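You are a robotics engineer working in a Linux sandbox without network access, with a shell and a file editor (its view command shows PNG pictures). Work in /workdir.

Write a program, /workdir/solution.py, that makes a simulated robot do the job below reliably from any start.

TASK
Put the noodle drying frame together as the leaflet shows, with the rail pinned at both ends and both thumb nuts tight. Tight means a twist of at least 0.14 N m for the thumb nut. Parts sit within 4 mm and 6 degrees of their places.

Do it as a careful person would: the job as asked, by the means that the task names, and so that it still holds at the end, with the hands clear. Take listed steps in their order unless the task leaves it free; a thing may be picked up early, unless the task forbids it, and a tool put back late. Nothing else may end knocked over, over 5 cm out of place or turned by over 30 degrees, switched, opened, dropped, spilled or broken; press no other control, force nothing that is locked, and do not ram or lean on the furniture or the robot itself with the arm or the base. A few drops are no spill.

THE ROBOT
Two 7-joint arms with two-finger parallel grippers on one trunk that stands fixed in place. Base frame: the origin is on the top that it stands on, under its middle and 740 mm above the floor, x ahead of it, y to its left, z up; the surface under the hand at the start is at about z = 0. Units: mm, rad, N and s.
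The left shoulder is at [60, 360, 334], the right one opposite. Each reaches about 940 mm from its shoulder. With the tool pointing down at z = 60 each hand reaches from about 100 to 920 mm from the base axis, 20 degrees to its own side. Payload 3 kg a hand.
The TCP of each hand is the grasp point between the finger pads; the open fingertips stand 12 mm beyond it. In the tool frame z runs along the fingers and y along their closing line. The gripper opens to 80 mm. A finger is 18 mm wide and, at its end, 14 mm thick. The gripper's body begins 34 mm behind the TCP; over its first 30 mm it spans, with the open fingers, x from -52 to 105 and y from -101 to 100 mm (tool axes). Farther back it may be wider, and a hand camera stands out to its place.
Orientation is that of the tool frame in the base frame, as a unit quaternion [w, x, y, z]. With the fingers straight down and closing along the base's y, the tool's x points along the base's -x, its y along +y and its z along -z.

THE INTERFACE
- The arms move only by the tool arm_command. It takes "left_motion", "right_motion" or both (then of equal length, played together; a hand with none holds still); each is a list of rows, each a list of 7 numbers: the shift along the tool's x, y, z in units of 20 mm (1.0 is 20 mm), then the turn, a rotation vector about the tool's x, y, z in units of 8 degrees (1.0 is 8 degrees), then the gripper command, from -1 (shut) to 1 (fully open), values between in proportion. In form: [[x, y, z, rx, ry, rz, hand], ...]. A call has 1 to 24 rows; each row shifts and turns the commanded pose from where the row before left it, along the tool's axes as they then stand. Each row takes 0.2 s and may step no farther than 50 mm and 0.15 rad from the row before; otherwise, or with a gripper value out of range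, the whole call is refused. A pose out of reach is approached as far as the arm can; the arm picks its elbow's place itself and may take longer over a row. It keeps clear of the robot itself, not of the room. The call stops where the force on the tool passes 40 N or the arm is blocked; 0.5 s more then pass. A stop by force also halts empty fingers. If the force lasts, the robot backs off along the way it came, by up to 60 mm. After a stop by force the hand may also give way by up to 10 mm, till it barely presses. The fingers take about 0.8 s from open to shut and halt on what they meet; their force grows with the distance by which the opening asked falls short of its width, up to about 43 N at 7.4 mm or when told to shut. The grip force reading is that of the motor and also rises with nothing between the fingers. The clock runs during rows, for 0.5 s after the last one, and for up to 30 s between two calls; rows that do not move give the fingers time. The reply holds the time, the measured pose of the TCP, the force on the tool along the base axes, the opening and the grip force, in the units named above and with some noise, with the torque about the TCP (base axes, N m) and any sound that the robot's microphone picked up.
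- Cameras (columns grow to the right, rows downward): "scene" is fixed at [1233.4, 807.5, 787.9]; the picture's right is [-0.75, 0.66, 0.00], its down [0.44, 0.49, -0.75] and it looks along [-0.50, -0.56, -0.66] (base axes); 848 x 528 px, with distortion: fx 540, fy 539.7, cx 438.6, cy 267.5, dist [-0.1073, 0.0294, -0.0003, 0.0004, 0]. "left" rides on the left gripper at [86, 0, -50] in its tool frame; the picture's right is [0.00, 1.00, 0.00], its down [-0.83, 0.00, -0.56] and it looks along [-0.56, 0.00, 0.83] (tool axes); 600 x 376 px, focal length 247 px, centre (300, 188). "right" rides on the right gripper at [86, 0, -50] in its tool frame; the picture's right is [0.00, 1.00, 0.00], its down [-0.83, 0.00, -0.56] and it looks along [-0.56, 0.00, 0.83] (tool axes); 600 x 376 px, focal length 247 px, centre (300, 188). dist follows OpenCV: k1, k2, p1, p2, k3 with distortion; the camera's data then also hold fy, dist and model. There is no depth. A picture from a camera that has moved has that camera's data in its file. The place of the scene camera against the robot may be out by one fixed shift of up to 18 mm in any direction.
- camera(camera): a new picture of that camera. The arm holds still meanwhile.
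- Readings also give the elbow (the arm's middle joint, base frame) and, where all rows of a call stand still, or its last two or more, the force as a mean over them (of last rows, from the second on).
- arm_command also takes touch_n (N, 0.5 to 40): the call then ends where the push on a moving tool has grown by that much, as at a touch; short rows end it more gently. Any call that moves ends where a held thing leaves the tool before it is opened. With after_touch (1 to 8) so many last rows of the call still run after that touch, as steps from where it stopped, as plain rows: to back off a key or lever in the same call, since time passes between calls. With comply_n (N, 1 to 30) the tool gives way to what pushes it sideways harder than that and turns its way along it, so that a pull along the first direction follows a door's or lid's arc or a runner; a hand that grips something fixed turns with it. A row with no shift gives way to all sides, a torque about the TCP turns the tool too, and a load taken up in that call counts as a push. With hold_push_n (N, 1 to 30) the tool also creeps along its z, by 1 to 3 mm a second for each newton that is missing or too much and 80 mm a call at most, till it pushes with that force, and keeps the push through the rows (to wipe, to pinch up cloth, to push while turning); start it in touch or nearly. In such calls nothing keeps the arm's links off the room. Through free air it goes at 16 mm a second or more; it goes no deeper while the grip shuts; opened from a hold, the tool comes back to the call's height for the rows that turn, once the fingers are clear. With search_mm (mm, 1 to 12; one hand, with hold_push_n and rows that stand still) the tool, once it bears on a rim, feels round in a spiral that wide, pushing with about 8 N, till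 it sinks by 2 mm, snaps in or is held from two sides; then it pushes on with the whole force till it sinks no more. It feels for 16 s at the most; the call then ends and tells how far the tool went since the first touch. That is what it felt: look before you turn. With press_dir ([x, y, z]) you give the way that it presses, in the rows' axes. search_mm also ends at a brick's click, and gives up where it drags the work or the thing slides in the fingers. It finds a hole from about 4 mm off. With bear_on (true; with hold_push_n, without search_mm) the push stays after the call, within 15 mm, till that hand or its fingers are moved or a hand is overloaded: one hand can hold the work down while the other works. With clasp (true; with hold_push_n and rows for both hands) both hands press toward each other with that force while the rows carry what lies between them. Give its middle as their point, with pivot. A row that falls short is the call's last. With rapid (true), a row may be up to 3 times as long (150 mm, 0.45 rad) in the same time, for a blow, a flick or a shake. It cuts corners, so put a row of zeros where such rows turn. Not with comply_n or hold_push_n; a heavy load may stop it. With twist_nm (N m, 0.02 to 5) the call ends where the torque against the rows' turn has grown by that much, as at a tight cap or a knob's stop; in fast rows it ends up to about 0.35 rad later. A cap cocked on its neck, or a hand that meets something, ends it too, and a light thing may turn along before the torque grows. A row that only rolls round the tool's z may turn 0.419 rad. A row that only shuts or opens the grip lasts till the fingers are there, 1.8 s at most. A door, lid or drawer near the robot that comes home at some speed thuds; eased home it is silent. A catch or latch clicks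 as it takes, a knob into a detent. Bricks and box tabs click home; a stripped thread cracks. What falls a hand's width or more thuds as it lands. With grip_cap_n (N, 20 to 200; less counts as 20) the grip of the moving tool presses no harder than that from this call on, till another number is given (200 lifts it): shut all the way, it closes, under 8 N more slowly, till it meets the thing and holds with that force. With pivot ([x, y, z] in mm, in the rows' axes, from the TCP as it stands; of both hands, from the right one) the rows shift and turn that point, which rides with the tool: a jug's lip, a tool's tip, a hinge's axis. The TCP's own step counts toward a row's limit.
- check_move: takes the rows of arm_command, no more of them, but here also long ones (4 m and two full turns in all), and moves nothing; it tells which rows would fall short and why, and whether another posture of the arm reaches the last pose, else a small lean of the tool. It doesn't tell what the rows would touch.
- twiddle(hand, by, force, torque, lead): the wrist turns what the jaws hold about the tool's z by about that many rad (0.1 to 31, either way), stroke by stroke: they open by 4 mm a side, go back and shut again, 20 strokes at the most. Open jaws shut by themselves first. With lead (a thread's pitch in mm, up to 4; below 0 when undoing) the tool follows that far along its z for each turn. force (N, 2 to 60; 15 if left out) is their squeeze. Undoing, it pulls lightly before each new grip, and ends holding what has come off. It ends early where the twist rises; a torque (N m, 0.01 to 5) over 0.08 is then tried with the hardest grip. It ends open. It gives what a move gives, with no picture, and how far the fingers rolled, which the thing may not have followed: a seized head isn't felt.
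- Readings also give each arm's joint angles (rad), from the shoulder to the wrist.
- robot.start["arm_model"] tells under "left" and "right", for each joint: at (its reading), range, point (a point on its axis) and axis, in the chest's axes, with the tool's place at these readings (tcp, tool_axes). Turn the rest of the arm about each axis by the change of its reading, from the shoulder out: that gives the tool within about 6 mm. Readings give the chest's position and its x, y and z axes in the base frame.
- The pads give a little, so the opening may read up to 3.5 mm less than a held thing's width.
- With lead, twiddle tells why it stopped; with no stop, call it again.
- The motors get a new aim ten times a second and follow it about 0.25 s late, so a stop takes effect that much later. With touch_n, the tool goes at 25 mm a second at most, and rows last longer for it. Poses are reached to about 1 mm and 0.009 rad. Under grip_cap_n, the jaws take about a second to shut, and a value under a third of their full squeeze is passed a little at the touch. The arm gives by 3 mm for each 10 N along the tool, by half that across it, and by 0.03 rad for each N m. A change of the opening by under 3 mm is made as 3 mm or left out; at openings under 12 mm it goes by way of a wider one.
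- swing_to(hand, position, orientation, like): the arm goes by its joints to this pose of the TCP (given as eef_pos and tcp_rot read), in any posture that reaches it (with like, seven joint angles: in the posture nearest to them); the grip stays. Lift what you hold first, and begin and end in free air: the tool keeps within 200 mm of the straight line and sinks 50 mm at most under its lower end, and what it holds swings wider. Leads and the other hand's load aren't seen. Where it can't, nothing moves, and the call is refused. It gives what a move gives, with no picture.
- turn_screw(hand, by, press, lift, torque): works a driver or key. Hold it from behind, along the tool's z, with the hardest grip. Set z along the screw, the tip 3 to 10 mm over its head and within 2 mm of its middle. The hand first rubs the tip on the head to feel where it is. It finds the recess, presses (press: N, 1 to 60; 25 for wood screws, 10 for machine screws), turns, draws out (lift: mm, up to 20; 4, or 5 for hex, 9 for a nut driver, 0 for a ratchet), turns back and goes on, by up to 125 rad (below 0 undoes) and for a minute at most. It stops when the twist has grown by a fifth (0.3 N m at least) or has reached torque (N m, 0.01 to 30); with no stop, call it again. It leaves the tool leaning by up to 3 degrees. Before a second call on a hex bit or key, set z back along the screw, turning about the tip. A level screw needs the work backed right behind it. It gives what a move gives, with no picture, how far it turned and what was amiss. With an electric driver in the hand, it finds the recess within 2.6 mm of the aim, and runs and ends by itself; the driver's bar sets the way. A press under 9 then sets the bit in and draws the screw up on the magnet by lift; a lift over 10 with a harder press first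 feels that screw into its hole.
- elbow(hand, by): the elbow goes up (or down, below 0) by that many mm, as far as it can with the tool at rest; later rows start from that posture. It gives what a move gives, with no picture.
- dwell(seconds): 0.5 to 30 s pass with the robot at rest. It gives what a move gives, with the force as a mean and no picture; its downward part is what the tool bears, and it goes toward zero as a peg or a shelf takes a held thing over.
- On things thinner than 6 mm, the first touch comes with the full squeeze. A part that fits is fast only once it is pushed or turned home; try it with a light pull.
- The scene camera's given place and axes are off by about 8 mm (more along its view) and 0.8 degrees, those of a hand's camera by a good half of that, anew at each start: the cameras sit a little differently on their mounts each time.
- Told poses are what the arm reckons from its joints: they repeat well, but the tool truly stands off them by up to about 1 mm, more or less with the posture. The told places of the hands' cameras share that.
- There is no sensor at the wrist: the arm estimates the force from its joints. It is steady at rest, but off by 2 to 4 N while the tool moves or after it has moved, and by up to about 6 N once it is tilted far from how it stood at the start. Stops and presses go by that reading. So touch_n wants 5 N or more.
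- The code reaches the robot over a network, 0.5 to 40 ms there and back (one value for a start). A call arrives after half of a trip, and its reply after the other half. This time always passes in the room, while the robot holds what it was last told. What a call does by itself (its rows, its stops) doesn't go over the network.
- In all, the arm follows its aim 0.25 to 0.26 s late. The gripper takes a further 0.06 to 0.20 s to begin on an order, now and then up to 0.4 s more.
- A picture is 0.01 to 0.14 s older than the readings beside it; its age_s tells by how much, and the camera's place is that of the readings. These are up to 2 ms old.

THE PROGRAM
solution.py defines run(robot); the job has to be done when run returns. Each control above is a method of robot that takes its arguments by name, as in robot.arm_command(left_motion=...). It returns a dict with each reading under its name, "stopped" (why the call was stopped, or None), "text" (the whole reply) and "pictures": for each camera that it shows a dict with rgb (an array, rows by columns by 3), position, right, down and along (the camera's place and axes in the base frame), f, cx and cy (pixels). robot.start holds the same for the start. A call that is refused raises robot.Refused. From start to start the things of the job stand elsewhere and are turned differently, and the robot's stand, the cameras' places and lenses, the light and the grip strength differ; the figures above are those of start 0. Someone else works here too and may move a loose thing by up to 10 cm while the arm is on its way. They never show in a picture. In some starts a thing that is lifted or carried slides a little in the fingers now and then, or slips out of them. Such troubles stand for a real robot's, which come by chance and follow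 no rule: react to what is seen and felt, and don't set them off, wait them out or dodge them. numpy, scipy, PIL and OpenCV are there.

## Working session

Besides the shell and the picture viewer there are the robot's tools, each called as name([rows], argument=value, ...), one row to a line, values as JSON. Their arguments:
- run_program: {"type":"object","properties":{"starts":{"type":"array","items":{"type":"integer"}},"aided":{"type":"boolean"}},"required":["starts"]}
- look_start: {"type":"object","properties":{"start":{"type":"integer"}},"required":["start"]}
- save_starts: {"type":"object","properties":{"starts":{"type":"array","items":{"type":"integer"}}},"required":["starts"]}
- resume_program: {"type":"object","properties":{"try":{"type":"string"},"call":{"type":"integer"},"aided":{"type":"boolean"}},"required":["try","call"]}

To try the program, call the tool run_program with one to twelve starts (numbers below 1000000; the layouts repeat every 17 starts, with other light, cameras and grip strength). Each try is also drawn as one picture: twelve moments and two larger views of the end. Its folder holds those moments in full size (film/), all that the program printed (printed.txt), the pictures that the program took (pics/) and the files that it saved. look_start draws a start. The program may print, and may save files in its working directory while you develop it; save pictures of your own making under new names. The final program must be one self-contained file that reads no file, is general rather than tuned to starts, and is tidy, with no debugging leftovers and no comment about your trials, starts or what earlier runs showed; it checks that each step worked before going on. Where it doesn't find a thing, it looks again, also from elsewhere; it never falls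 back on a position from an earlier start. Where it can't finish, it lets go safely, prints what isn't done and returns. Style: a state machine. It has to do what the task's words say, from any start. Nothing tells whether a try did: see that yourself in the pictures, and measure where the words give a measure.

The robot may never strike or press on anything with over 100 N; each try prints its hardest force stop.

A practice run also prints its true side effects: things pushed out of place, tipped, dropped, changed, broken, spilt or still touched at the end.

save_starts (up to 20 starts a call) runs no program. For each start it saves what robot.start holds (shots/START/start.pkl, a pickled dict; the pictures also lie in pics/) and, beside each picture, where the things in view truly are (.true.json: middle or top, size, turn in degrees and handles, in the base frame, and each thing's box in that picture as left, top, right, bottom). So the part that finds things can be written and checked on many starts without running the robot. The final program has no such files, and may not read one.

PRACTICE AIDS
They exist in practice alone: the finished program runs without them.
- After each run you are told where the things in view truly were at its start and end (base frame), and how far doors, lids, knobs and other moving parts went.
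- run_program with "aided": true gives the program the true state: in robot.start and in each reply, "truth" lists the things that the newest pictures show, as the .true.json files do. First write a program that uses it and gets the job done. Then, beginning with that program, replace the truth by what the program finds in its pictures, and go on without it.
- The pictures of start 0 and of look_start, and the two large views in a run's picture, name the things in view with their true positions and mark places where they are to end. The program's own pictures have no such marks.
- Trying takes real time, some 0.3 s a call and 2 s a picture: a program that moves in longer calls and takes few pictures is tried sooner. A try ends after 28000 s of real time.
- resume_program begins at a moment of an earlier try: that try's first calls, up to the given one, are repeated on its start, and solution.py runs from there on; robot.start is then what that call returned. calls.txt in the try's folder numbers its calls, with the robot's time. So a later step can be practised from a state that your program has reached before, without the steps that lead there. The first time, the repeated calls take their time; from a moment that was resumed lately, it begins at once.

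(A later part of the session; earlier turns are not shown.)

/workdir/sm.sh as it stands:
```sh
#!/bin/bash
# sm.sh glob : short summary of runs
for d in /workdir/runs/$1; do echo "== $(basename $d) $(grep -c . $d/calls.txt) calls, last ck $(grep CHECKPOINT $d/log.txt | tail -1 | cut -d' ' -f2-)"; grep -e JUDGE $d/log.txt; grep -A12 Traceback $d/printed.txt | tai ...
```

run_program(starts=[0,4,7,9,11,12,13,14,15,16], aided=true)

```text
start 0: the program ran to its end; ended at 550 s after 345 calls; force stops 0; side effects: none; picture: runs/026_start0/film.png
truly, at the start (base frame, mm): frame plank middle [641.0, 121.0, 14.0], turned 84.0 degrees; frame upright middle [718.0, 329.0, 8.0], turned 1.0 degrees; notched arm middle [669.0, 643.0, 11.0], turned 90.0 degrees; locking pin middle [787.0, 139.0, 9.0], turned -140.0 degrees; frame upright middle [710.0, 417.0, 8.0], turned 14.0 degrees; notched arm middle [657.0, 548.0, 11.0], turned 70.0 degrees; locking pin middle [833.0, 271.0, 24.0], turned -141.0 degrees; frame rail middle [750.0, 127.0, 10.0], turned 87.0 degrees; drying rod middle [611.0, -346.0, 16.0], turned 167.0 degrees; drying rod middle [620.0, -307.0, 16.0], turned 167.0 degrees; drying rod middle [631.0, -264.0, 16.0], turned 167.0 degrees; drying rod middle [640.0, -223.0, 16.0], turned 167.0 degrees; drying rod middle [650.0, -182.0, 16.0], turned 167.0 degrees; drying rod middle [659.0, -141.0, 16.0], turned 167.0 degrees; thumb nut middle [870.0, 23.0, 8.0], turned 16.0 degrees; thumb nut middle [838.0, 87.0, 8.0], turned 0.0 degrees
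truly, at the end (base frame, mm): frame plank middle [642.0, 120.0, 14.0], turned 84.0 degrees; frame upright middle [654.0, 234.0, 118.0], turned -96.0 degrees; notched arm middle [654.0, 234.0, 209.0], turned 84.0 degrees; frame upright middle [630.0, 5.0, 118.0], turned -95.0 degrees; notched arm middle [727.0, 370.0, 14.0], turned 77.0 degrees; locking pin middle [657.0, 252.0, 101.0], turned -171.0 degrees; frame rail middle [642.0, 119.0, 97.0], turned 84.0 degrees; drying rod middle [611.0, -346.0, 16.0], turned 167.0 degrees; drying rod middle [620.0, -307.0, 16.0], turned 167.0 degrees; drying rod middle [631.0, -264.0, 16.0], turned 167.0 degrees; drying rod middle [640.0, -223.0, 16.0], turned 167.0 degrees; drying rod middle [650.0, -182.0, 16.0], turned 167.0 degrees; drying rod middle [659.0, -141.0, 16.0], turned 167.0 degrees; thumb nut middle [438.0, 640.0, 8.0], turned -165.0 degrees; thumb nut middle [509.0, 460.0, 8.0], turned -74.0 degrees
Trouble: the arm has slipped out of the fingers.
Trouble: the arm has slipped out of the fingers.
Trouble: no arm can be taken to its place.
Trouble: no arm can be taken to its place.
Trouble: no arm can be taken to its place.
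Not done: arm, nut, nut, rod, rod, rod, rod, rod, rod

start 4: the program ran to its end; ended at 371 s after 187 calls; force stops 0; side effects: none; picture: runs/026_start4/film.png
truly, at the start (base frame, mm): frame plank middle [385.0, -127.0, 14.0], turned -84.0 degrees; frame upright middle [439.0, 116.0, 8.0], turned 13.0 degrees; notched arm middle [420.0, 272.0, 11.0], turned 90.0 degrees; locking pin middle [519.0, 45.0, 24.0], turned -21.0 degrees; frame upright middle [447.0, 207.0, 8.0], turned 6.0 degrees; notched arm middle [288.0, 415.0, 11.0], turned 105.0 degrees; locking pin middle [598.0, 114.0, 24.0], turned -104.0 degrees; frame rail middle [502.0, -160.0, 10.0], turned 90.0 degrees; drying rod middle [425.0, -568.0, 16.0], turned -179.0 degrees; drying rod middle [424.0, -529.0, 16.0], turned -179.0 degrees; drying rod middle [423.0, -485.0, 16.0], turned -179.0 degrees; drying rod middle [422.0, -443.0, 16.0], turned -179.0 degrees; drying rod middle [421.0, -401.0, 16.0], turned -179.0 degrees; drying rod middle [420.0, -359.0, 16.0], turned -179.0 degrees; thumb nut middle [583.0, -216.0, 8.0], turned 2.0 degrees; thumb nut middle [584.0, -148.0, 8.0], turned -72.0 degrees
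truly, at the end (base frame, mm): frame plank middle [386.0, -126.0, 14.0], turned -84.0 degrees; frame upright middle [399.0, -241.0, 118.0], turned 96.0 degrees; notched arm middle [420.0, 272.0, 11.0], turned 90.0 degrees; locking pin middle [519.0, 45.0, 24.0], turned -21.0 degrees; frame upright middle [374.0, -12.0, 118.0], turned -84.0 degrees; notched arm middle [474.0, 460.0, 11.0], turned 45.0 degrees; locking pin middle [598.0, 114.0, 24.0], turned -104.0 degrees; frame rail middle [134.0, -607.0, 10.0], turned 83.0 degrees; drying rod middle [425.0, -568.0, 16.0], turned -179.0 degrees; drying rod middle [424.0, -529.0, 16.0], turned -179.0 degrees; drying rod middle [423.0, -485.0, 16.0], turned -179.0 degrees; drying rod middle [422.0, -443.0, 16.0], turned -179.0 degrees; drying rod middle [421.0, -401.0, 16.0], turned -179.0 degrees; drying rod middle [420.0, -359.0, 16.0], turned -179.0 degrees; thumb nut middle [583.0, -763.0, 8.0], turned -53.0 degrees; thumb nut middle [475.0, -692.0, 8.0], turned -133.0 degrees
Trouble: something has been moved.
Trouble: no rail can be taken to its place.
Trouble: no rail can be taken to its place.
Not done: rail, pin, pin, arm, arm, nut, nut, rod, rod, rod, rod, rod, rod

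start 7: the program ran to its end; ended at 1125 s after 515 calls; force stops 0; side effects: none; picture: runs/026_start7/film.png
truly, at the start (base frame, mm): frame plank middle [642.0, 236.0, 14.0], turned 95.0 degrees; frame upright middle [706.0, 456.0, 8.0], turned 8.0 degrees; notched arm middle [563.0, 627.0, 11.0], turned -87.0 degrees; locking pin middle [834.0, 284.0, 26.0], turned 88.0 degrees; frame upright middle [663.0, 536.0, 8.0], turned -1.0 degrees; notched arm middle [743.0, 758.0, 11.0], turned -51.0 degrees; locking pin middle [850.0, 431.0, 24.0], turned -169.0 degrees; frame rail middle [743.0, 231.0, 10.0], turned 89.0 degrees; drying rod middle [660.0, -216.0, 16.0], turned 164.0 degrees; drying rod middle [671.0, -178.0, 16.0], turned 164.0 degrees; drying rod middle [684.0, -136.0, 16.0], turned 164.0 degrees; drying rod middle [696.0, -95.0, 16.0], turned 164.0 degrees; drying rod middle [708.0, -55.0, 16.0], turned 164.0 degrees; drying rod middle [720.0, -15.0, 16.0], turned 164.0 degrees; thumb nut middle [790.0, 115.0, 8.0], turned 39.0 degrees; thumb nut middle [833.0, 179.0, 8.0], turned -165.0 degrees
truly, at the end (base frame, mm): frame plank middle [642.0, 236.0, 14.0], turned 94.0 degrees; frame upright middle [633.0, 351.0, 118.0], turned -87.0 degrees; notched arm middle [650.0, 121.0, 209.0], turned -87.0 degrees; locking pin middle [652.0, 103.0, 101.0], turned -102.0 degrees; frame upright middle [650.0, 121.0, 118.0], turned 93.0 degrees; notched arm middle [634.0, 351.0, 209.0], turned -87.0 degrees; locking pin middle [632.0, 369.0, 101.0], turned 170.0 degrees; frame rail middle [642.0, 236.0, 97.0], turned 94.0 degrees; drying rod middle [550.0, 230.0, 217.0], turned -86.0 degrees; drying rod middle [610.0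, 232.0, 217.0], turned -86.0 degrees; drying rod middle [674.0, 237.0, 217.0], turned -86.0 degrees; drying rod middle [581.0, 231.0, 217.0], turned -86.0 degrees; drying rod middle [733.0, 243.0, 217.0], turned 94.0 degrees; drying rod middle [704.0, 241.0, 217.0], turned 94.0 degrees; thumb nut middle [650.0, 121.0, 228.0], turned 11.0 degrees; thumb nut middle [633.0, 351.0, 228.0], turned -156.0 degrees
The frame is together.

start 9: the program ran to its end; ended at 361 s after 169 calls; force stops 0; side effects: none; picture: runs/026_start9/film.png
truly, at the start (base frame, mm): frame plank middle [660.0, 153.0, 14.0], turned -88.0 degrees; frame upright middle [730.0, 363.0, 8.0], turned 9.0 degrees; notched arm middle [638.0, 688.0, 11.0], turned -97.0 degrees; locking pin middle [829.0, 216.0, 26.0], turned 88.0 degrees; frame upright middle [722.0, 441.0, 8.0], turned 6.0 degrees; notched arm middle [722.0, 567.0, 11.0], turned -82.0 degrees; locking pin middle [793.0, 221.0, 24.0], turned -88.0 degrees; frame rail middle [750.0, 150.0, 10.0], turned 90.0 degrees; drying rod middle [711.0, -301.0, 16.0], turned -172.0 degrees; drying rod middle [705.0, -262.0, 16.0], turned -172.0 degrees; drying rod middle [698.0, -218.0, 16.0], turned -172.0 degrees; drying rod middle [692.0, -176.0, 16.0], turned -172.0 degrees; drying rod middle [686.0, -135.0, 16.0], turned -172.0 degrees; drying rod middle [680.0, -93.0, 16.0], turned -172.0 degrees; thumb nut middle [838.0, 78.0, 8.0], turned 150.0 degrees; thumb nut middle [791.0, 160.0, 8.0], turned 80.0 degrees
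truly, at the end (base frame, mm): frame plank middle [662.0, 151.0, 14.0], turned -88.0 degrees; frame upright middle [665.0, 37.0, 118.0], turned -88.0 degrees; notched arm middle [638.0, 688.0, 11.0], turned -97.0 degrees; locking pin middle [476.0, -223.0, 24.0], turned -97.0 degrees; frame upright middle [658.0, 267.0, 118.0], turned -88.0 degrees; notched arm middle [722.0, 567.0, 11.0], turned -82.0 degrees; locking pin middle [254.0, 831.0, 9.0], turned 42.0 degrees; frame rail middle [750.0, 150.0, 10.0], turned 90.0 degrees; drying rod middle [711.0, -301.0, 16.0], turned -172.0 degrees; drying rod middle [705.0, -262.0, 16.0], turned -172.0 degrees; drying rod middle [698.0, -218.0, 16.0], turned -172.0 degrees; drying rod middle [692.0, -176.0, 16.0], turned -172.0 degrees; drying rod middle [686.0, -135.0, 16.0], turned -172.0 degrees; drying rod middle [680.0, -93.0, 16.0], turned -172.0 degrees; thumb nut middle [510.0, 603.0, 8.0], turned 133.0 degrees; thumb nut middle [404.0, 676.0, 8.0], turned 139.0 degrees
Trouble: no rail can be taken to its place.
Trouble: no rail can be taken to its place.
Trouble: no rail can be taken to its place.
Not done: rail, pin, pin, arm, arm, nut, nut, rod, rod, rod, rod, rod, rod

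start 11: the program ran to its end; ended at 1162 s after 539 calls; force stops 0; side effects: none; picture: runs/026_start11/film.png
truly, at the start (base frame, mm): frame plank middle [647.0, 83.0, 14.0], turned -86.0 degrees; frame upright middle [642.0, 308.0, 8.0], turned 0.0 degrees; notched arm middle [753.0, 458.0, 11.0], turned -89.0 degrees; locking pin middle [849.0, 233.0, 26.0], turned 106.0 degrees; frame upright middle [757.0, 394.0, 8.0], turned 3.0 degrees; notched arm middle [669.0, 616.0, 11.0], turned 43.0 degrees; locking pin middle [787.0, 290.0, 24.0], turned -64.0 degrees; frame rail middle [750.0, 100.0, 10.0], turned 90.0 degrees; drying rod middle [718.0, -365.0, 16.0], turned -168.0 degrees; drying rod middle [709.0, -326.0, 16.0], turned -168.0 degrees; drying rod middle [700.0, -283.0, 16.0], turned -168.0 degrees; drying rod middle [691.0, -242.0, 16.0], turned -168.0 degrees; drying rod middle [682.0, -201.0, 16.0], turned -168.0 degrees; drying rod middle [673.0, -160.0, 16.0], turned -168.0 degrees; thumb nut middle [840.0, -12.0, 8.0], turned 130.0 degrees; thumb nut middle [792.0, 96.0, 8.0], turned 104.0 degrees
truly, at the end (base frame, mm): frame plank middle [649.0, 84.0, 14.0], turned -86.0 degrees; frame upright middle [640.0, 199.0, 118.0], turned -87.0 degrees; notched arm middle [657.0, -31.0, 209.0], turned -86.0 degrees; locking pin middle [658.0, -51.0, 101.0], turned 1.0 degrees; frame upright middle [657.0, -31.0, 118.0], turned 93.0 degrees; notched arm middle [640.0, 199.0, 209.0], turned 94.0 degrees; locking pin middle [640.0, 217.0, 101.0], turned -75.0 degrees; frame rail middle [649.0, 83.0, 97.0], turned 94.0 degrees; drying rod middle [617.0, 82.0, 217.0], turned -86.0 degrees; drying rod middle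 [681.0, 87.0, 217.0], turned -86.0 degrees; drying rod middle [710.0, 90.0, 217.0], turned -86.0 degrees; drying rod middle [557.0, 78.0, 217.0], turned -86.0 degrees; drying rod middle [587.0, 80.0, 217.0], turned -86.0 degrees; drying rod middle [741.0, 89.0, 217.0], turned -86.0 degrees; thumb nut middle [657.0, -31.0, 228.0], turned 12.0 degrees; thumb nut middle [640.0, 199.0, 228.0], turned 177.0 degrees
Trouble: the arm does not sit in the fingers as it should.
The frame is together.

start 12: the program ran to its end; ended at 435 s after 207 calls; force stops 0; side effects: none; picture: runs/026_start12/film.png
truly, at the start (base frame, mm): frame plank middle [573.0, 166.0, 14.0], turned -102.0 degrees; frame upright middle [693.0, 375.0, 8.0], turned 9.0 degrees; notched arm middle [702.0, 519.0, 11.0], turned 88.0 degrees; locking pin middle [777.0, 228.0, 24.0], turned -174.0 degrees; frame upright middle [690.0, 448.0, 8.0], turned 3.0 degrees; notched arm middle [701.0, 713.0, 11.0], turned 139.0 degrees; locking pin middle [856.0, 272.0, 26.0], turned -103.0 degrees; frame rail middle [712.0, 152.0, 10.0], turned 98.0 degrees; drying rod middle [711.0, -284.0, 16.0], turned -161.0 degrees; drying rod middle [698.0, -247.0, 16.0], turned -161.0 degrees; drying rod middle [683.0, -205.0, 16.0], turned -161.0 degrees; drying rod middle [670.0, -165.0, 16.0], turned -161.0 degrees; drying rod middle [656.0, -125.0, 16.0], turned -161.0 degrees; drying rod middle [643.0, -86.0, 16.0], turned -161.0 degrees; thumb nut middle [825.0, 0.0, 8.0], turned -94.0 degrees; thumb nut middle [778.0, 141.0, 8.0], turned -17.0 degrees
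truly, at the end (base frame, mm): frame plank middle [573.0, 166.0, 14.0], turned -102.0 degrees; frame upright middle [693.0, 375.0, 8.0], turned 9.0 degrees; notched arm middle [702.0, 519.0, 11.0], turned 88.0 degrees; locking pin middle [777.0, 228.0, 24.0], turned -174.0 degrees; frame upright middle [690.0, 448.0, 8.0], turned 3.0 degrees; notched arm middle [701.0, 713.0, 11.0], turned 139.0 degrees; locking pin middle [856.0, 272.0, 26.0], turned -103.0 degrees; frame rail middle [712.0, 152.0, 10.0], turned 98.0 degrees; drying rod middle [711.0, -284.0, 16.0], turned -161.0 degrees; drying rod middle [698.0, -247.0, 16.0], turned -161.0 degrees; drying rod middle [683.0, -205.0, 16.0], turned -161.0 degrees; drying rod middle [670.0, -165.0, 16.0], turned -161.0 degrees; drying rod middle [656.0, -125.0, 16.0], turned -161.0 degrees; drying rod middle [643.0, -86.0, 16.0], turned -161.0 degrees; thumb nut middle [825.0, 0.0, 8.0], turned -94.0 degrees; thumb nut middle [778.0, 141.0, 8.0], turned -17.0 degrees
Trouble: no upright can be taken to its place.
Trouble: no upright can be taken to its place.
Trouble: no upright can be taken to its place.
Not done: upright, upright, rail, pin, pin, arm, arm, nut, nut, rod, rod, rod, rod, rod, rod

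start 13: the program ran to its end; ended at 351 s after 151 calls; force stops 0; side effects: none; picture: runs/026_start13/film.png
truly, at the start (base frame, mm): frame plank middle [636.0, 103.0, 14.0], turned 81.0 degrees; frame upright middle [772.0, 321.0, 8.0], turned 11.0 degrees; notched arm middle [612.0, 532.0, 11.0], turned -92.0 degrees; locking pin middle [757.0, 119.0, 24.0], turned -170.0 degrees; frame upright middle [716.0, 415.0, 8.0], turned -5.0 degrees; notched arm middle [735.0, 643.0, 11.0], turned -64.0 degrees; locking pin middle [752.0, 237.0, 24.0], turned -6.0 degrees; frame rail middle [800.0, 100.0, 10.0], turned 90.0 degrees; drying rod middle [681.0, -325.0, 16.0], turned 172.0 degrees; drying rod middle [687.0, -286.0, 16.0], turned 172.0 degrees; drying rod middle [693.0, -242.0, 16.0], turned 172.0 degrees; drying rod middle [699.0, -201.0, 16.0], turned 172.0 degrees; drying rod middle [705.0, -159.0, 16.0], turned 172.0 degrees; drying rod middle [711.0, -118.0, 16.0], turned 172.0 degrees; thumb nut middle [854.0, -29.0, 8.0], turned -12.0 degrees; thumb nut middle [893.0, 72.0, 8.0], turned 74.0 degrees
truly, at the end (base frame, mm): frame plank middle [635.0, 103.0, 14.0], turned 81.0 degrees; frame upright middle [653.0, 217.0, 118.0], turned -99.0 degrees; notched arm middle [612.0, 532.0, 11.0], turned -92.0 degrees; locking pin middle [654.0, -440.0, 24.0], turned -144.0 degrees; frame upright middle [436.0, -267.0, 8.0], turned -90.0 degrees; notched arm middle [735.0, 643.0, 11.0], turned -64.0 degrees; locking pin middle [752.0, 237.0, 24.0], turned -6.0 degrees; frame rail middle [800.0, 100.0, 10.0], turned 90.0 degrees; drying rod middle [681.0, -325.0, 16.0], turned 172.0 degrees; drying rod middle [687.0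, -286.0, 16.0], turned 172.0 degrees; drying rod middle [693.0, -242.0, 16.0], turned 172.0 degrees; drying rod middle [699.0, -201.0, 16.0], turned 172.0 degrees; drying rod middle [705.0, -159.0, 16.0], turned 172.0 degrees; drying rod middle [711.0, -118.0, 16.0], turned 172.0 degrees; thumb nut middle [509.0, -441.0, 8.0], turned -157.0 degrees; thumb nut middle [893.0, 72.0, 8.0], turned 74.0 degrees
Trouble: the upright has slipped out of the fingers.
Trouble: the upright has slipped out of the fingers.
Trouble: the upright has slipped out of the fingers.
Trouble: the upright has slipped out of the fingers.
Trouble: the upright has slipped out of the fingers.
Not done: upright, rail, pin, pin, arm, arm, nut, nut, rod, rod, rod, rod, rod, rod

start 14: the program ran to its end; ended at 1070 s after 512 calls; force stops 0; side effects: none; picture: runs/026_start14/film.png
truly, at the start (base frame, mm): frame plank middle [582.0, 142.0, 14.0], turned 92.0 degrees; frame upright middle [734.0, 365.0, 8.0], turned -7.0 degrees; notched arm middle [568.0, 539.0, 11.0], turned 92.0 degrees; locking pin middle [885.0, 132.0, 24.0], turned -113.0 degrees; frame upright middle [658.0, 458.0, 8.0], turned 0.0 degrees; notched arm middle [617.0, 662.0, 11.0], turned 99.0 degrees; locking pin middle [751.0, 210.0, 24.0], turned -61.0 degrees; frame rail middle [687.0, 142.0, 10.0], turned 90.0 degrees; drying rod middle [706.0, -294.0, 16.0], turned -175.0 degrees; drying rod middle [702.0, -255.0, 16.0], turned -175.0 degrees; drying rod middle [698.0, -211.0, 16.0], turned -175.0 degrees; drying rod middle [694.0, -169.0, 16.0], turned -175.0 degrees; drying rod middle [690.0, -127.0, 16.0], turned -175.0 degrees; drying rod middle [686.0, -85.0, 16.0], turned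 -175.0 degrees; thumb nut middle [776.0, 14.0, 8.0], turned 101.0 degrees; thumb nut middle [849.0, 68.0, 8.0], turned -87.0 degrees
truly, at the end (base frame, mm): frame plank middle [582.0, 142.0, 14.0], turned 92.0 degrees; frame upright middle [577.0, 257.0, 118.0], turned -89.0 degrees; notched arm middle [577.0, 257.0, 209.0], turned 91.0 degrees; locking pin middle [588.0, 9.0, 101.0], turned 32.0 degrees; frame upright middle [587.0, 27.0, 118.0], turned -89.0 degrees; notched arm middle [586.0, 27.0, 209.0], turned 92.0 degrees; locking pin middle [576.0, 276.0, 101.0], turned -45.0 degrees; frame rail middle [582.0, 142.0, 97.0], turned 93.0 degrees; drying rod middle [520.0, 140.0, 217.0], turned -88.0 degrees; drying rod middle [613.0, 142.0, 217.0], turned -88.0 degrees; drying rod middle [643.0, 145.0, 217.0], turned -88.0 degrees; drying rod middle [550.0, 141.0, 217.0], turned -88.0 degrees; drying rod middle [490.0, 139.0, 217.0], turned -88.0 degrees; drying rod middle [673.0, 146.0, 217.0], turned -88.0 degrees; thumb nut middle [587.0, 27.0, 228.0], turned 175.0 degrees; thumb nut middle [577.0, 257.0, 228.0], turned -154.0 degrees
The frame is together.

start 15: the program ran to its end; ended at 1081 s after 554 calls; force stops 0; side effects: none; picture: runs/026_start15/film.png
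truly, at the start (base frame, mm): frame plank middle [567.0, 77.0, 14.0], turned 83.0 degrees; frame upright middle [690.0, 277.0, 8.0], turned 5.0 degrees; notched arm middle [714.0, 439.0, 11.0], turned 88.0 degrees; locking pin middle [801.0, 123.0, 26.0], turned 63.0 degrees; frame upright middle [742.0, 365.0, 8.0], turned 5.0 degrees; notched arm middle [754.0, 504.0, 11.0], turned 99.0 degrees; locking pin middle [832.0, 279.0, 24.0], turned -2.0 degrees; frame rail middle [724.0, 66.0, 10.0], turned 90.0 degrees; drying rod middle [694.0, -350.0, 16.0], turned 177.0 degrees; drying rod middle [696.0, -310.0, 16.0], turned 177.0 degrees; drying rod middle [698.0, -266.0, 16.0], turned 177.0 degrees; drying rod middle [701.0, -224.0, 16.0], turned 177.0 degrees; drying rod middle [703.0, -182.0, 16.0], turned 177.0 degrees; drying rod middle [706.0, -140.0, 16.0], turned 177.0 degrees; thumb nut middle [827.0, -57.0, 8.0], turned -59.0 degrees; thumb nut middle [773.0, -54.0, 8.0], turned -119.0 degrees
truly, at the end (base frame, mm): frame plank middle [569.0, 78.0, 14.0], turned 83.0 degrees; frame upright middle [555.0, -36.0, 118.0], turned -99.0 degrees; notched arm middle [555.0, -36.0, 209.0], turned 82.0 degrees; locking pin middle [552.0, -54.0, 101.0], turned -131.0 degrees; frame upright middle [583.0, 192.0, 118.0], turned -99.0 degrees; notched arm middle [583.0, 192.0, 209.0], turned 81.0 degrees; frame rail middle [569.0, 78.0, 97.0], turned 83.0 degrees; drying rod middle [538.0, 83.0, 217.0], turned -97.0 degrees; drying rod middle [660.0, 68.0, 217.0], turned -97.0 degrees; drying rod middle [630.0, 71.0, 217.0], turned -97.0 degrees; drying rod middle [600.0, 74.0, 217.0], turned -97.0 degrees; drying rod middle [507.0, 87.0, 217.0], turned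 83.0 degrees; drying rod middle [477.0, 90.0, 217.0], turned -97.0 degrees; thumb nut middle [583.0, 192.0, 228.0], turned -37.0 degrees; thumb nut middle [555.0, -36.0, 228.0], turned -122.0 degrees
Trouble: the place of the arm is not where it should be.
Trouble: no pin can be taken to its place.
The frame is together.

start 16: the program ran to its end; ended at 1103 s after 548 calls; force stops 0; side effects: none; picture: runs/026_start16/film.png
truly, at the start (base frame, mm): frame plank middle [597.0, 170.0, 14.0], turned 77.0 degrees; frame upright middle [739.0, 376.0, 8.0], turned 6.0 degrees; notched arm middle [730.0, 539.0, 11.0], turned 92.0 degrees; locking pin middle [787.0, 90.0, 24.0], turned -112.0 degrees; frame upright middle [675.0, 454.0, 8.0], turned 5.0 degrees; notched arm middle [742.0, 645.0, 11.0], turned 120.0 degrees; locking pin middle [803.0, 301.0, 24.0], turned 145.0 degrees; frame rail middle [750.0, 150.0, 10.0], turned 90.0 degrees; drying rod middle [649.0, -326.0, 16.0], turned 178.0 degrees; drying rod middle [650.0, -286.0, 16.0], turned 178.0 degrees; drying rod middle [652.0, -242.0, 16.0], turned 178.0 degrees; drying rod middle [653.0, -200.0, 16.0], turned 178.0 degrees; drying rod middle [655.0, -158.0, 16.0], turned 178.0 degrees; drying rod middle [656.0, -116.0, 16.0], turned 178.0 degrees; thumb nut middle [723.0, -43.0, 8.0], turned -82.0 degrees; thumb nut middle [836.0, 60.0, 8.0], turned 5.0 degrees
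truly, at the end (base frame, mm): frame plank middle [599.0, 170.0, 14.0], turned 77.0 degrees; frame upright middle [573.0, 58.0, 118.0], turned -104.0 degrees; notched arm middle [573.0, 58.0, 209.0], turned 76.0 degrees; locking pin middle [569.0, 39.0, 101.0], turned -110.0 degrees; frame upright middle [625.0, 282.0, 118.0], turned -104.0 degrees; notched arm middle [625.0, 282.0, 209.0], turned 76.0 degrees; locking pin middle [628.0, 299.0, 101.0], turned 103.0 degrees; frame rail middle [599.0, 169.0, 97.0], turned 77.0 degrees; drying rod middle [568.0, 179.0, 217.0], turned -103.0 degrees; drying rod middle [539.0, 185.0, 217.0], turned -103.0 degrees; drying rod middle [509.0, 191.0, 217.0], turned 77.0 degrees; drying rod middle [629.0, 162.0, 217.0], turned -103.0 degrees; drying rod middle [688.0, 151.0, 217.0], turned -103.0 degrees; drying rod middle [659.0, 155.0, 217.0], turned 77.0 degrees; thumb nut middle [573.0, 58.0, 228.0], turned -82.0 degrees; thumb nut middle [625.0, 282.0, 228.0], turned 87.0 degrees
Trouble: the fingers missed the nut.
Trouble: the place of the arm is not where it should be.
The frame is together.
```

```bash
cd /workdir && sed -i 's/-e LOOSE -e LOCATE/-e LOOSE -e GONE -e SHIFTED -e ASTRAY -e SEEK -e "FOUND IN" -e LOCATE/' sm.sh && ./sm.sh "026*" 190 22
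```

```text
== 026_start0 345 calls, last ck 06 call 327 cpu 135.9
JUDGE upright 0.6 1.5 | rail 1.1 | pin 266.8 1.7 | arm 230.6 1.4 | nut 520.0 346.3 | rod 330.2 327.3 327.0 335.5 343.6 354.0 t 549.6
173:SHIFTED upright [-116.07 -0.07 28.72 -0.12 0.47 0.09] [-116.03 0.04 28.19 0.06 0.13 0.27] 239 261
478:SHIFTED upright [115.62 -0.47 28.52 -0.49 -0.37 0.23] [115.43 0.15 28.38 0.13 0.04 0.03] 633 699
519: heard: thud
520:TROUBLE the arm has slipped out of the fingers
548:SEEK 712.3518447793462 382.5865688959949 [('nut', [438.0, 640.0, 0.0, 0.0, 0.0, 0.0], 0.97), ('arm', [724.12, 359.1, 14.0, -60.01, 74.73, 60.01], 0.71)] []
560:TROUBLE the arm has slipped out of the fingers
589:SEEK 653.6956565074072 641.8303120347747 [('arm', [724.12, 359.1, 14.0, -60.01, 74.73, 60.01], 0.71), ('arm', [665.02, 632.14, 0.01, 0.0, 0.0, 97.78], 0.94)] []
628:TROUBLE no arm can be taken to its place
647:TROUBLE no arm can be taken to its place
666:TROUBLE no arm can be taken to its place
== 026_start11 536 calls, last ck 15 call 526 cpu 200.5
JUDGE upright 1.3 0.9 | rail 1.1 | pin 0.9 1.5 | arm 1.2 0.7 | nut 1.2 0.7 | rod 0.5 0.4 0.3 0.8 1.9 1.4 t 1161.8
151:SHIFTED upright [115.53 0.2 27.59 -0.11 -0.04 0.47] [115.37 0.23 29.21 -0.05 -0.18 0.33] 367 404
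200:REFUSED swing_to it found no way there; nothing moved [656. -44. 123.] [0. 0.81 0.25 1.74 1.46 1.22 0.62] [-0.478, 0.082, 0.623, 2.642, 2.602, -0.372, -1.721]
201:REFUSED swing_to it found no way there; nothing moved [ 632. -221. 117.] [-0.24 0.45 0.44 2.19 2.03 0.42 -0.55] [-0.478, 0.082, 0.623, 2.642, 2.602, -0.372, -1.721]
361:SHIFTED rail [21.21 -0.06 98.21 0.28 -0.15 -0.13] [25.75 0.03 98.09 0.31 -0.06 -0.22] 514 527
403:SLID [-10.91 0.22 16.33 0.1 120.32 0.06] [-10.42 0.21 17.06 0.11 123.22 0.06] 0.6151760220174934 0.8615419226147846
450:SLID [ -10.72 -0.02 17.36 -155.89 0.17 -89.93] [ -9.61 -0.05 17.65 -158.15 0.15 -85.84] 0.6663206650920752 0.896792296401651
495:SHIFTED rail [ 0.67 -0.51 98.01 -0.32 0.01 -0.02] [ 2.67 -0.52 97.98 -0.47 0.02 -0.04] 342 356
501:entered arm True [-1.3 0.3 21.3] [-1.7 -0.3 -0.7]
509:TROUBLE the arm does not sit in the fingers as it should
704:SHIFTED plank [648.66 85.27 -0.23 0.01 -0.01 93.95] [648.9 84.64 -0.7 0.02 -0.02 93.97] 438 511
944:REFUSED swing_to it found no way there; nothing moved [ 858. -357. 237.] [ 0.16 0.74 -0.27 1.35 0.68 0.8 0.84] [-0.241, 0.663, 0.178, 1.792, -1.606, 0.522, -1.215]
== 026_start12 207 calls, last ck 00 call 28 cpu 22.7
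JUDGE upright 174.7 370.1 | rail 164.8 | pin 204.5 311.5 | arm 328.0 529.4 | nut 316.7 329.7 | rod 373.4 357.1 342.8 319.4 312.4 308.1 t 435.0
52:SEEK 750 170 [('upright', [780.5, 448.0, 8.03, -127.22, 0.14, 127.21], 0.67), ('pin', [858.02, 272.84, 29.0, -0.0, -0.0, -0.0], 0.71)] ['arm']
62:GONE upright [ 783.24 383.73 8.04 124.56 5.79 -124.57]
63:GONE rail [712.11 152.1 9.98 -0.02 -0.02 97.99]
64:GONE pin [778.3 227.53 29. 0. -0. 1.41]
65:GONE nut [778.74 140.78 0. -0. 0. 0. ]
66:GONE block [843.42 216.32 0.01 0. 0. 96.08]
67:GONE upright [ 780.5 448. 8.03 -127.22 0.14 127.21]
68:GONE pin [858.02 272.84 29. -0. -0. -0. ]
69:SEEK 600 -170 [('rod', [709.62, -285.47, 16.02, 0.0, -0.0, 18.89], 0.69), ('nut', [825.75, -0.92, 0.0, 0.0, 0.0, -0.0], 0.75)] ['block', 'upright', 'rail', 'arm', 'pin', 'nut']
79:GONE rod [ 655.34 -126.23 16.05 0. -0. 18.89]
80:GONE rod [ 697.02 -247.84 16.02 0. -0.01 18.89]
81:GONE rod [ 682.63 -205.85 16.02 0. -0.01 18.91]
82:GONE rod [ 668.96 -166.16 16.02 0. -0.01 18.92]
83:GONE rod [642.39 -86.29 16.05 0. -0. 18.92]
84:GONE rod [ 709.62 -285.47 16.02 0. -0. 18.89]
85:GONE nut [825.75 -0.92 0. 0. 0. -0. ]
86:SEEK 600 500 [('upright', [782.84, 383.04, 8.01, 124.48, 5.94, -124.47], 0.69), ('arm', [702.56, 518.31, 0.0, -0.0, -0.0, 88.33], 0.65)] ['block', 'rail', 'rod', 'pin', 'nut']
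96:GONE upright [ 780.51 447.43 8.02 -127.27 0.03 127.26]
97:GONE upright [ 782.84 383.04 8.01 124.48 5.94 -124.47]
98:GONE arm [702.56 518.31 0. -0. -0. 88.33]
99:SEEK 600 -500 [('arm', [702.36, 713.94, 0.0, -0.0, -0.0, 139.35], 0.73), ('rod', [709.13, -279.82, 5.99, 0.0, -0.0, 18.74], 0.66)] ['block', 'upright', 'rail', 'arm', 'rod', 'pin', 'nut']
109:SEEK 350 500 [('arm', [702.36, 713.94, 0.0, -0.0, -0.0, 139.35], 0.73), ('rod', [709.13, -279.82, 5.99, 0.0, -0.0, 18.74], 0.66)] ['block', 'upright', 'rail', 'arm', 'rod', 'pin', 'nut']
== 026_start13 151 calls, last ck 01 call 79 cpu 79.2
JUDGE upright 231.4 0.8 | rail 186.8 | pin 309.8 123.4 | arm 578.5 373.8 | nut 362.8 356.5 | rod 288.5 291.9 298.2 320.9 335.2 351.5 t 351.2
111:SLID [-48.02 -0.05 28.06 -0. 110.39 0.1 ] [-50.54 -0.22 26.63 -0.24 106.62 0.09] 0.2595522794794472 0.963974877098863
143:TROUBLE the upright has slipped out of the fingers
169:SEEK 804.8252173129634 403.30673224359754 [('nut', [892.9, 72.93, 0.0, 0.0, 0.0, 0.0], 0.97), ('upright', [806.41, 397.37, 8.01, -121.77, 11.2, 121.77], 0.96)] []
181:TROUBLE the upright has slipped out of the fingers
207:SEEK 807.9296855382493 398.05749196920243 [('nut', [892.9, 72.93, 0.0, 0.0, 0.0, 0.0], 0.97), ('upright', [807.93, 372.35, 8.01, -112.54, 26.5, 112.54], 0.96)] []
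245:TROUBLE the upright has slipped out of the fingers
== 026_start14 510 calls, last ck 15 call 469 cpu 125.6
JUDGE upright 1.4 1.4 | rail 0.5 | pin 1.7 1.4 | arm 0.9 1.3 | nut 1.3 1.3 | rod 1.2 1.3 1.5 0.2 0.3 0.3 t 1070.0
171:SLID [-124.03 -0.05 64.53 0.08 -155.1 0.03] [-115.64 0.35 74.72 0.07 -150.12 0.07] 0.416298414984567 0.8669307492755033
352:REFUSED swing_to it found no way there; nothing moved [589. -22. 200.] [ 0.6 1.03 0.42 0.93 -0.87 2.02 -0.61] [0.372, 0.901, 0.278, 1.063, 0.12, 1.342, 0.501]
524:SLID [ -9.92 -0.03 16.46 -129.11 74.23 -53.14] [ -9.79 -0.02 14.2 -124.38 71.51 -59.27] 0.5340377480293889 0.5952380952380952
570:SHIFTED rail [ 1.29 -0.33 98.04 0.21 0. -0.08] [ 5.5 -0.39 98.11 0.28 0.02 -0.12] 498 505
578:SHIFTED rail [ 5.1 -0.19 98.07 0.24 0.01 -0.05] [ 2.87 -0.19 98.13 0.03 -0.03 -0.03] 497 508
612:SHIFTED upright [-116.04 0.03 28. -0.17 -0.19 0.15] [-115.86 0.03 28.47 0.22 -0.12 -0.07] 406 530
646:SHIFTED upright [-115.56 -0.04 28.05 0.44 0.23 -0.85] [-115.62 0. 28.44 -0.06 0.22 -0.8 ] 524 581
791:SHIFTED rail [ 0.08 0.14 98.05 0.16 0.02 -0.01] [ 2.08 0.11 98.03 -0.01 0. 0.02] 536 540
871:REFUSED swing_to it found no way there; nothing moved [754. -97. 326.] [ 0.52 0.48 -0.29 1.54 0.73 0.93 0.85] [0.094, 0.63, -0.166, 1.71, -1.302, 0.127, -1.129]
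962:ASTRAY rod [3.28 0.28 0.94]
963:ASTRAY rod [2.18 0.18 1.06]
== 026_start15 552 calls, last ck 15 call 547 cpu 152.5
JUDGE upright 1.2 1.2 | rail 0.5 | pin 1.3 1.3 | arm 1.1 1.1 | nut 1.1 1.1 | rod 1.3 0.8 0.8 1.4 1.5 1.1 t 1080.8
144:SHIFTED upright [115.72 -0.32 30.15 -0.28 0.56 -0.44] [115.45 -0.4 28.51 0.01 -0.06 0.18] 366 396
246:SHIFTED upright [115.71 0.35 27.93 -1.78 -1.62 0.12] [115.74 0.29 28.07 -1.94 -1.75 -0.18] 673 724
354:REFUSED swing_to it found no way there; nothing moved [ 565. -215. 281.] [ 0.64 1.01 0.69 0.78 -0.88 1.63 -0.58] [0.143, 0.932, 0.033, 1.367, 1.18, 0.901, 1.096]
356:REFUSED swing_to it found no way there; nothing moved [ 565. -215. 281.] [ 0.64 1.01 0.69 0.78 -0.88 1.63 -0.58] [0.394, 0.965, 0.361, 1.079, 0.15, 1.265, 0.264]
407:SLID [-10.79 0.71 17.06 -0.11 120.1 -0.11] [-10.41 0.7 17.7 -0.12 122.62 -0.12] 0.7273816764192679 0.9588010820396408
451:SHIFTED rail [-0.51 0.29 97.77 -0.09 0.05 0.06] [-1.35 0.31 97.58 -0.14 0.05 0.07] 354 359
453:TROUBLE the place of the arm is not where it should be
519:SHIFTED rail [ 0.57 0.25 97.72 0.02 -0. -0.06] [-1.43 0.3 97.7 0.01 -0.01 -0.07] 354 363
562:SHIFTED rail [ 1.61 0.21 97.71 0.19 0.04 -0.08] [-0.74 0.24 97.69 0.35 0.04 -0.06] 315 321
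693:SHIFTED rail [ 0.88 0.37 97.6 -0.16 0.02 0.03] [ 0.39 0.36 97.56 -0.29 0.02 0.05] 576 623
710:SHIFTED plank [569.33 77.95 0.36 -0. 0.01 82.89] [569.07 77.96 0.44 -0. 0.01 83.03] 486 608
915:SHIFTED rail [ 1.07 0.12 97.48 -0.41 0.07 0.18] [-0.3 0.19 97.53 -0.5 0.01 0.23] 1267 1279
996:SEEK 584.9442931841255 211.3252877412655 [('nut', [0.08, -0.03, 192.75, 0.01, 0.06, 0.0], 0.97), ('nut', [-0.06, -0.01, 192.43, -0.0, -0.05, 0.0], 0.97)] ['pin']
1007:SEEK 454.9442931841255 81.3252877412655 [('nut', [0.08, -0.03, 192.75, 0.01, 0.06, 0.0], 0.97), ('nut', [-0.06, -0.01, 192.43, -0.0, -0.05, 0.0], 0.97)] ['pin']
1017:SEEK 454.9442931841255 341.32528774126547 [('nut', [0.08, -0.03, 192.75, 0.01, 0.06, 0.0], 0.97), ('nut', [-0.06, -0.01, 192.43, -0.0, -0.05, 0.0], 0.97)] ['pin']
1026:SEEK 750 170 [('nut', [0.08, -0.03, 192.75, 0.01, 0.06, 0.0], 0.97), ('nut', [-0.06, -0.01, 192.43, -0.0, -0.05, 0.0], 0.97)] ['pin']
1037:SEEK 600 -170 [('nut', [0.08, -0.03, 192.75, 0.01, 0.06, 0.0], 0.97), ('nut', [-0.06, -0.01, 192.43, -0.0, -0.05, 0.0], 0.97)] ['pin']
1047:SEEK 600 500 [('nut', [0.08, -0.03, 192.75, 0.01, 0.06, 0.0], 0.97), ('nut', [-0.06, -0.01, 192.43, -0.0, -0.05, 0.0], 0.97)] ['pin']
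1057:SEEK 600 -500 [('nut', [0.08, -0.03, 192.75, 0.01, 0.06, 0.0], 0.97), ('nut', [-0.06, -0.01, 192.43, -0.0, -0.05, 0.0], 0.97)] ['pin']
1067:SEEK 350 500 [('nut', [0.08, -0.03, 192.75, 0.01, 0.06, 0.0], 0.97), ('nut', [-0.06, -0.01, 192.43, -0.0, -0.05, 0.0], 0.97)] ['pin']
1077:SEEK 350 -500 [('nut', [0.08, -0.03, 192.75, 0.01, 0.06, 0.0], 0.97), ('nut', [-0.06, -0.01, 192.43, -0.0, -0.05, 0.0], 0.97)] ['pin']
1086:SEEK 750 -100 [('nut', [0.08, -0.03, 192.75, 0.01, 0.06, 0.0], 0.97), ('nut', [-0.06, -0.01, 192.43, -0.0, -0.05, 0.0], 0.97)] ['pin']
== 026_start16 548 calls, last ck 15 call 519 cpu 158.7
JUDGE upright 1.1 1.1 | rail 1.1 | pin 0.7 2.0 | arm 1.0 1.0 | nut 1.0 1.0 | rod 1.8 1.1 1.4 1.8 1.1 0.5 t 1102.6
80:TROUBLE the fingers missed the nut
96:LOOSE nut [835.79 60.65 0.17 -0. -0. 0. ] [829.79 54.65 0.17 -0. -0. 0. ]
97:GONE nut [824.45 43.27 0.17 -0. -0. 0. ]
107:SEEK 824.4478265994759 43.27109474692796 [('nut', [618.0, -476.0, 0.0, 0.0, 0.0, 0.0], 0.96), ('nut', [801.53, 1.44, -0.0, -0.0, -0.0, 0.0], 0.99)] []
401:SHIFTED rail [-22.48 -0.09 98.28 0.21 0.04 0.16] [-27.03 -0.05 98.29 0.44 -0.1 0.2 ] 437 464
491:SLID [-10.83 0.68 17.42 -0.04 120.19 -0.02] [-10.05 0.7 18.06 -0.05 123.4 -0.02] 0.6584976057829705 0.8449581991650967
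537:TROUBLE the place of the arm is not where it should be
727:SHIFTED plank [598.26 169.62 -0.63 0. 0. 77.02] [598.19 169.93 -0.36 0.01 -0.01 77.05] 390 498
855:SHIFTED upright [116.15 -0.05 27.93 -0.09 -1.21 -0.96] [115.85 0.08 28.09 -0.13 -0.38 -1.51] 500 555
1061:ASTRAY rod [ 2.3 -0.15 0.72]
1097:SHIFTED rail [-1.96 0.22 97.94 0.09 0.12 0.12] [-0.25 0.28 97.94 0.23 0.21 0.15] 2364 2378
== 026_start4 186 calls, last ck 02 call 152 cpu 91.1
JUDGE upright 1.5 1.1 | rail 550.0 | pin 170.4 335.8 | arm 348.2 550.7 | nut 723.1 507.3 | rod 325.5 317.5 312.1 310.1 313.7 320.1 t 370.8
194:REFUSED swing_to it found no way there; nothing moved [273. 331. 71.] [ 0.31 0.27 -0.48 2.72 -2.53 -0.4 0.03] [0.23, 0.325, 0.215, 2.496, -0.749, 0.246, 1.319]
258:LOOSE rail [ 180.85 -616.05 10.03 0. -0. 92.49] [ 174.85 -610.05 10.03 0. -0. 89.48]
259:GONE rail [ 173.92 -609.83 10.03 -0. -0. 87.38]
260:TROUBLE something has been moved
289:SEEK 173.91585158391172 -609.8254383327841 [('nut', [582.0, -764.0, 0.0, 0.0, 0.0, 0.0], 0.97), ('rail', [147.31, -498.78, 10.0, 72.41, 64.16, 64.16], 0.63)] []
290:TROUBLE no rail can be taken to its place
308:TROUBLE no rail can be taken to its place
== 026_start7 513 calls, last ck 15 call 502 cpu 165.5
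JUDGE upright 0.9 1.3 | rail 0.5 | pin 1.1 1.1 | arm 0.7 0.7 | nut 0.7 1.2 | rod 1.0 0.7 1.3 1.8 1.1 0.5 t 1124.6
253:SLID [-125.1 0.54 64.49 -0.3 -155.36 0.02] [-115. 0.36 71.85 -0.32 -150.94 -0.03] 0.49060949166491125 0.8340490568059742
382:REFUSED swing_to it found no way there; nothing moved [695. 132. 360.] [ 0.4 0.9 -0.27 0.59 0.33 2.07 0.25] [0.262, 1.075, -0.534, 1.232, 1.524, 1.283, 1.037]
385:REFUSED swing_to it found no way there; nothing moved [655. 74. 360.] [ 0.64 0.84 0.07 0.83 -0.75 2.08 -0.97] [0.389, 0.892, -0.237, 0.607, 0.295, 2.058, 0.257]
653:SHIFTED plank [641. 235.24 -0.16 0.01 -0.01 94.13] [640.96 235.38 -0.13 0.01 -0.02 94.14] 556 663
825:SHIFTED rail [-0.07 -0.29 97.98 0.07 -0.01 0.06] [-2.07 -0.31 97.98 0.07 -0.01 0.07] 632 690
== 026_start9 169 calls, last ck 02 call 143 cpu 128.5
JUDGE upright 0.5 2.3 | rail 124.1 | pin 544.9 316.2 | arm 365.2 570.3 | nut 428.1 628.7 | rod 332.2 324.3 319.1 317.2 320.7 327.0 t 360.9
108:SLID [ -9.35 0.21 18.55 16.65 127.04 8.14] [ -5.65 0.79 19.92 18.17 139.4 6.53] 0.5945945945945946 0.7519774995880124
130:SLID [-11.99 0.55 15.26 -47. 112.81 -27.09] [-10.81 0.65 15.59 -48.23 115.65 -26.07] 0.7717189947959201 0.9487179487179487
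180:SLID [-48.53 1.02 27.48 0.09 109.64 -0.44] [-51.13 0.98 26.36 -0.06 105.66 -0.19] 0.17210946053560677 0.9141505302960969
240:TROUBLE no rail can be taken to its place
256:GONE pin [330. 784. 29. 0. 0. 0.]
268:SEEK 330.0 784.0 [('nut', [510.0, 604.0, 0.0, 0.0, 0.0, 0.0], 0.99), ('pin', [256.32, 828.7, 9.0, 37.42, 84.24, -37.42], 0.87)] []
269:TROUBLE no rail can be taken to its place
287:TROUBLE no rail can be taken to its place
```

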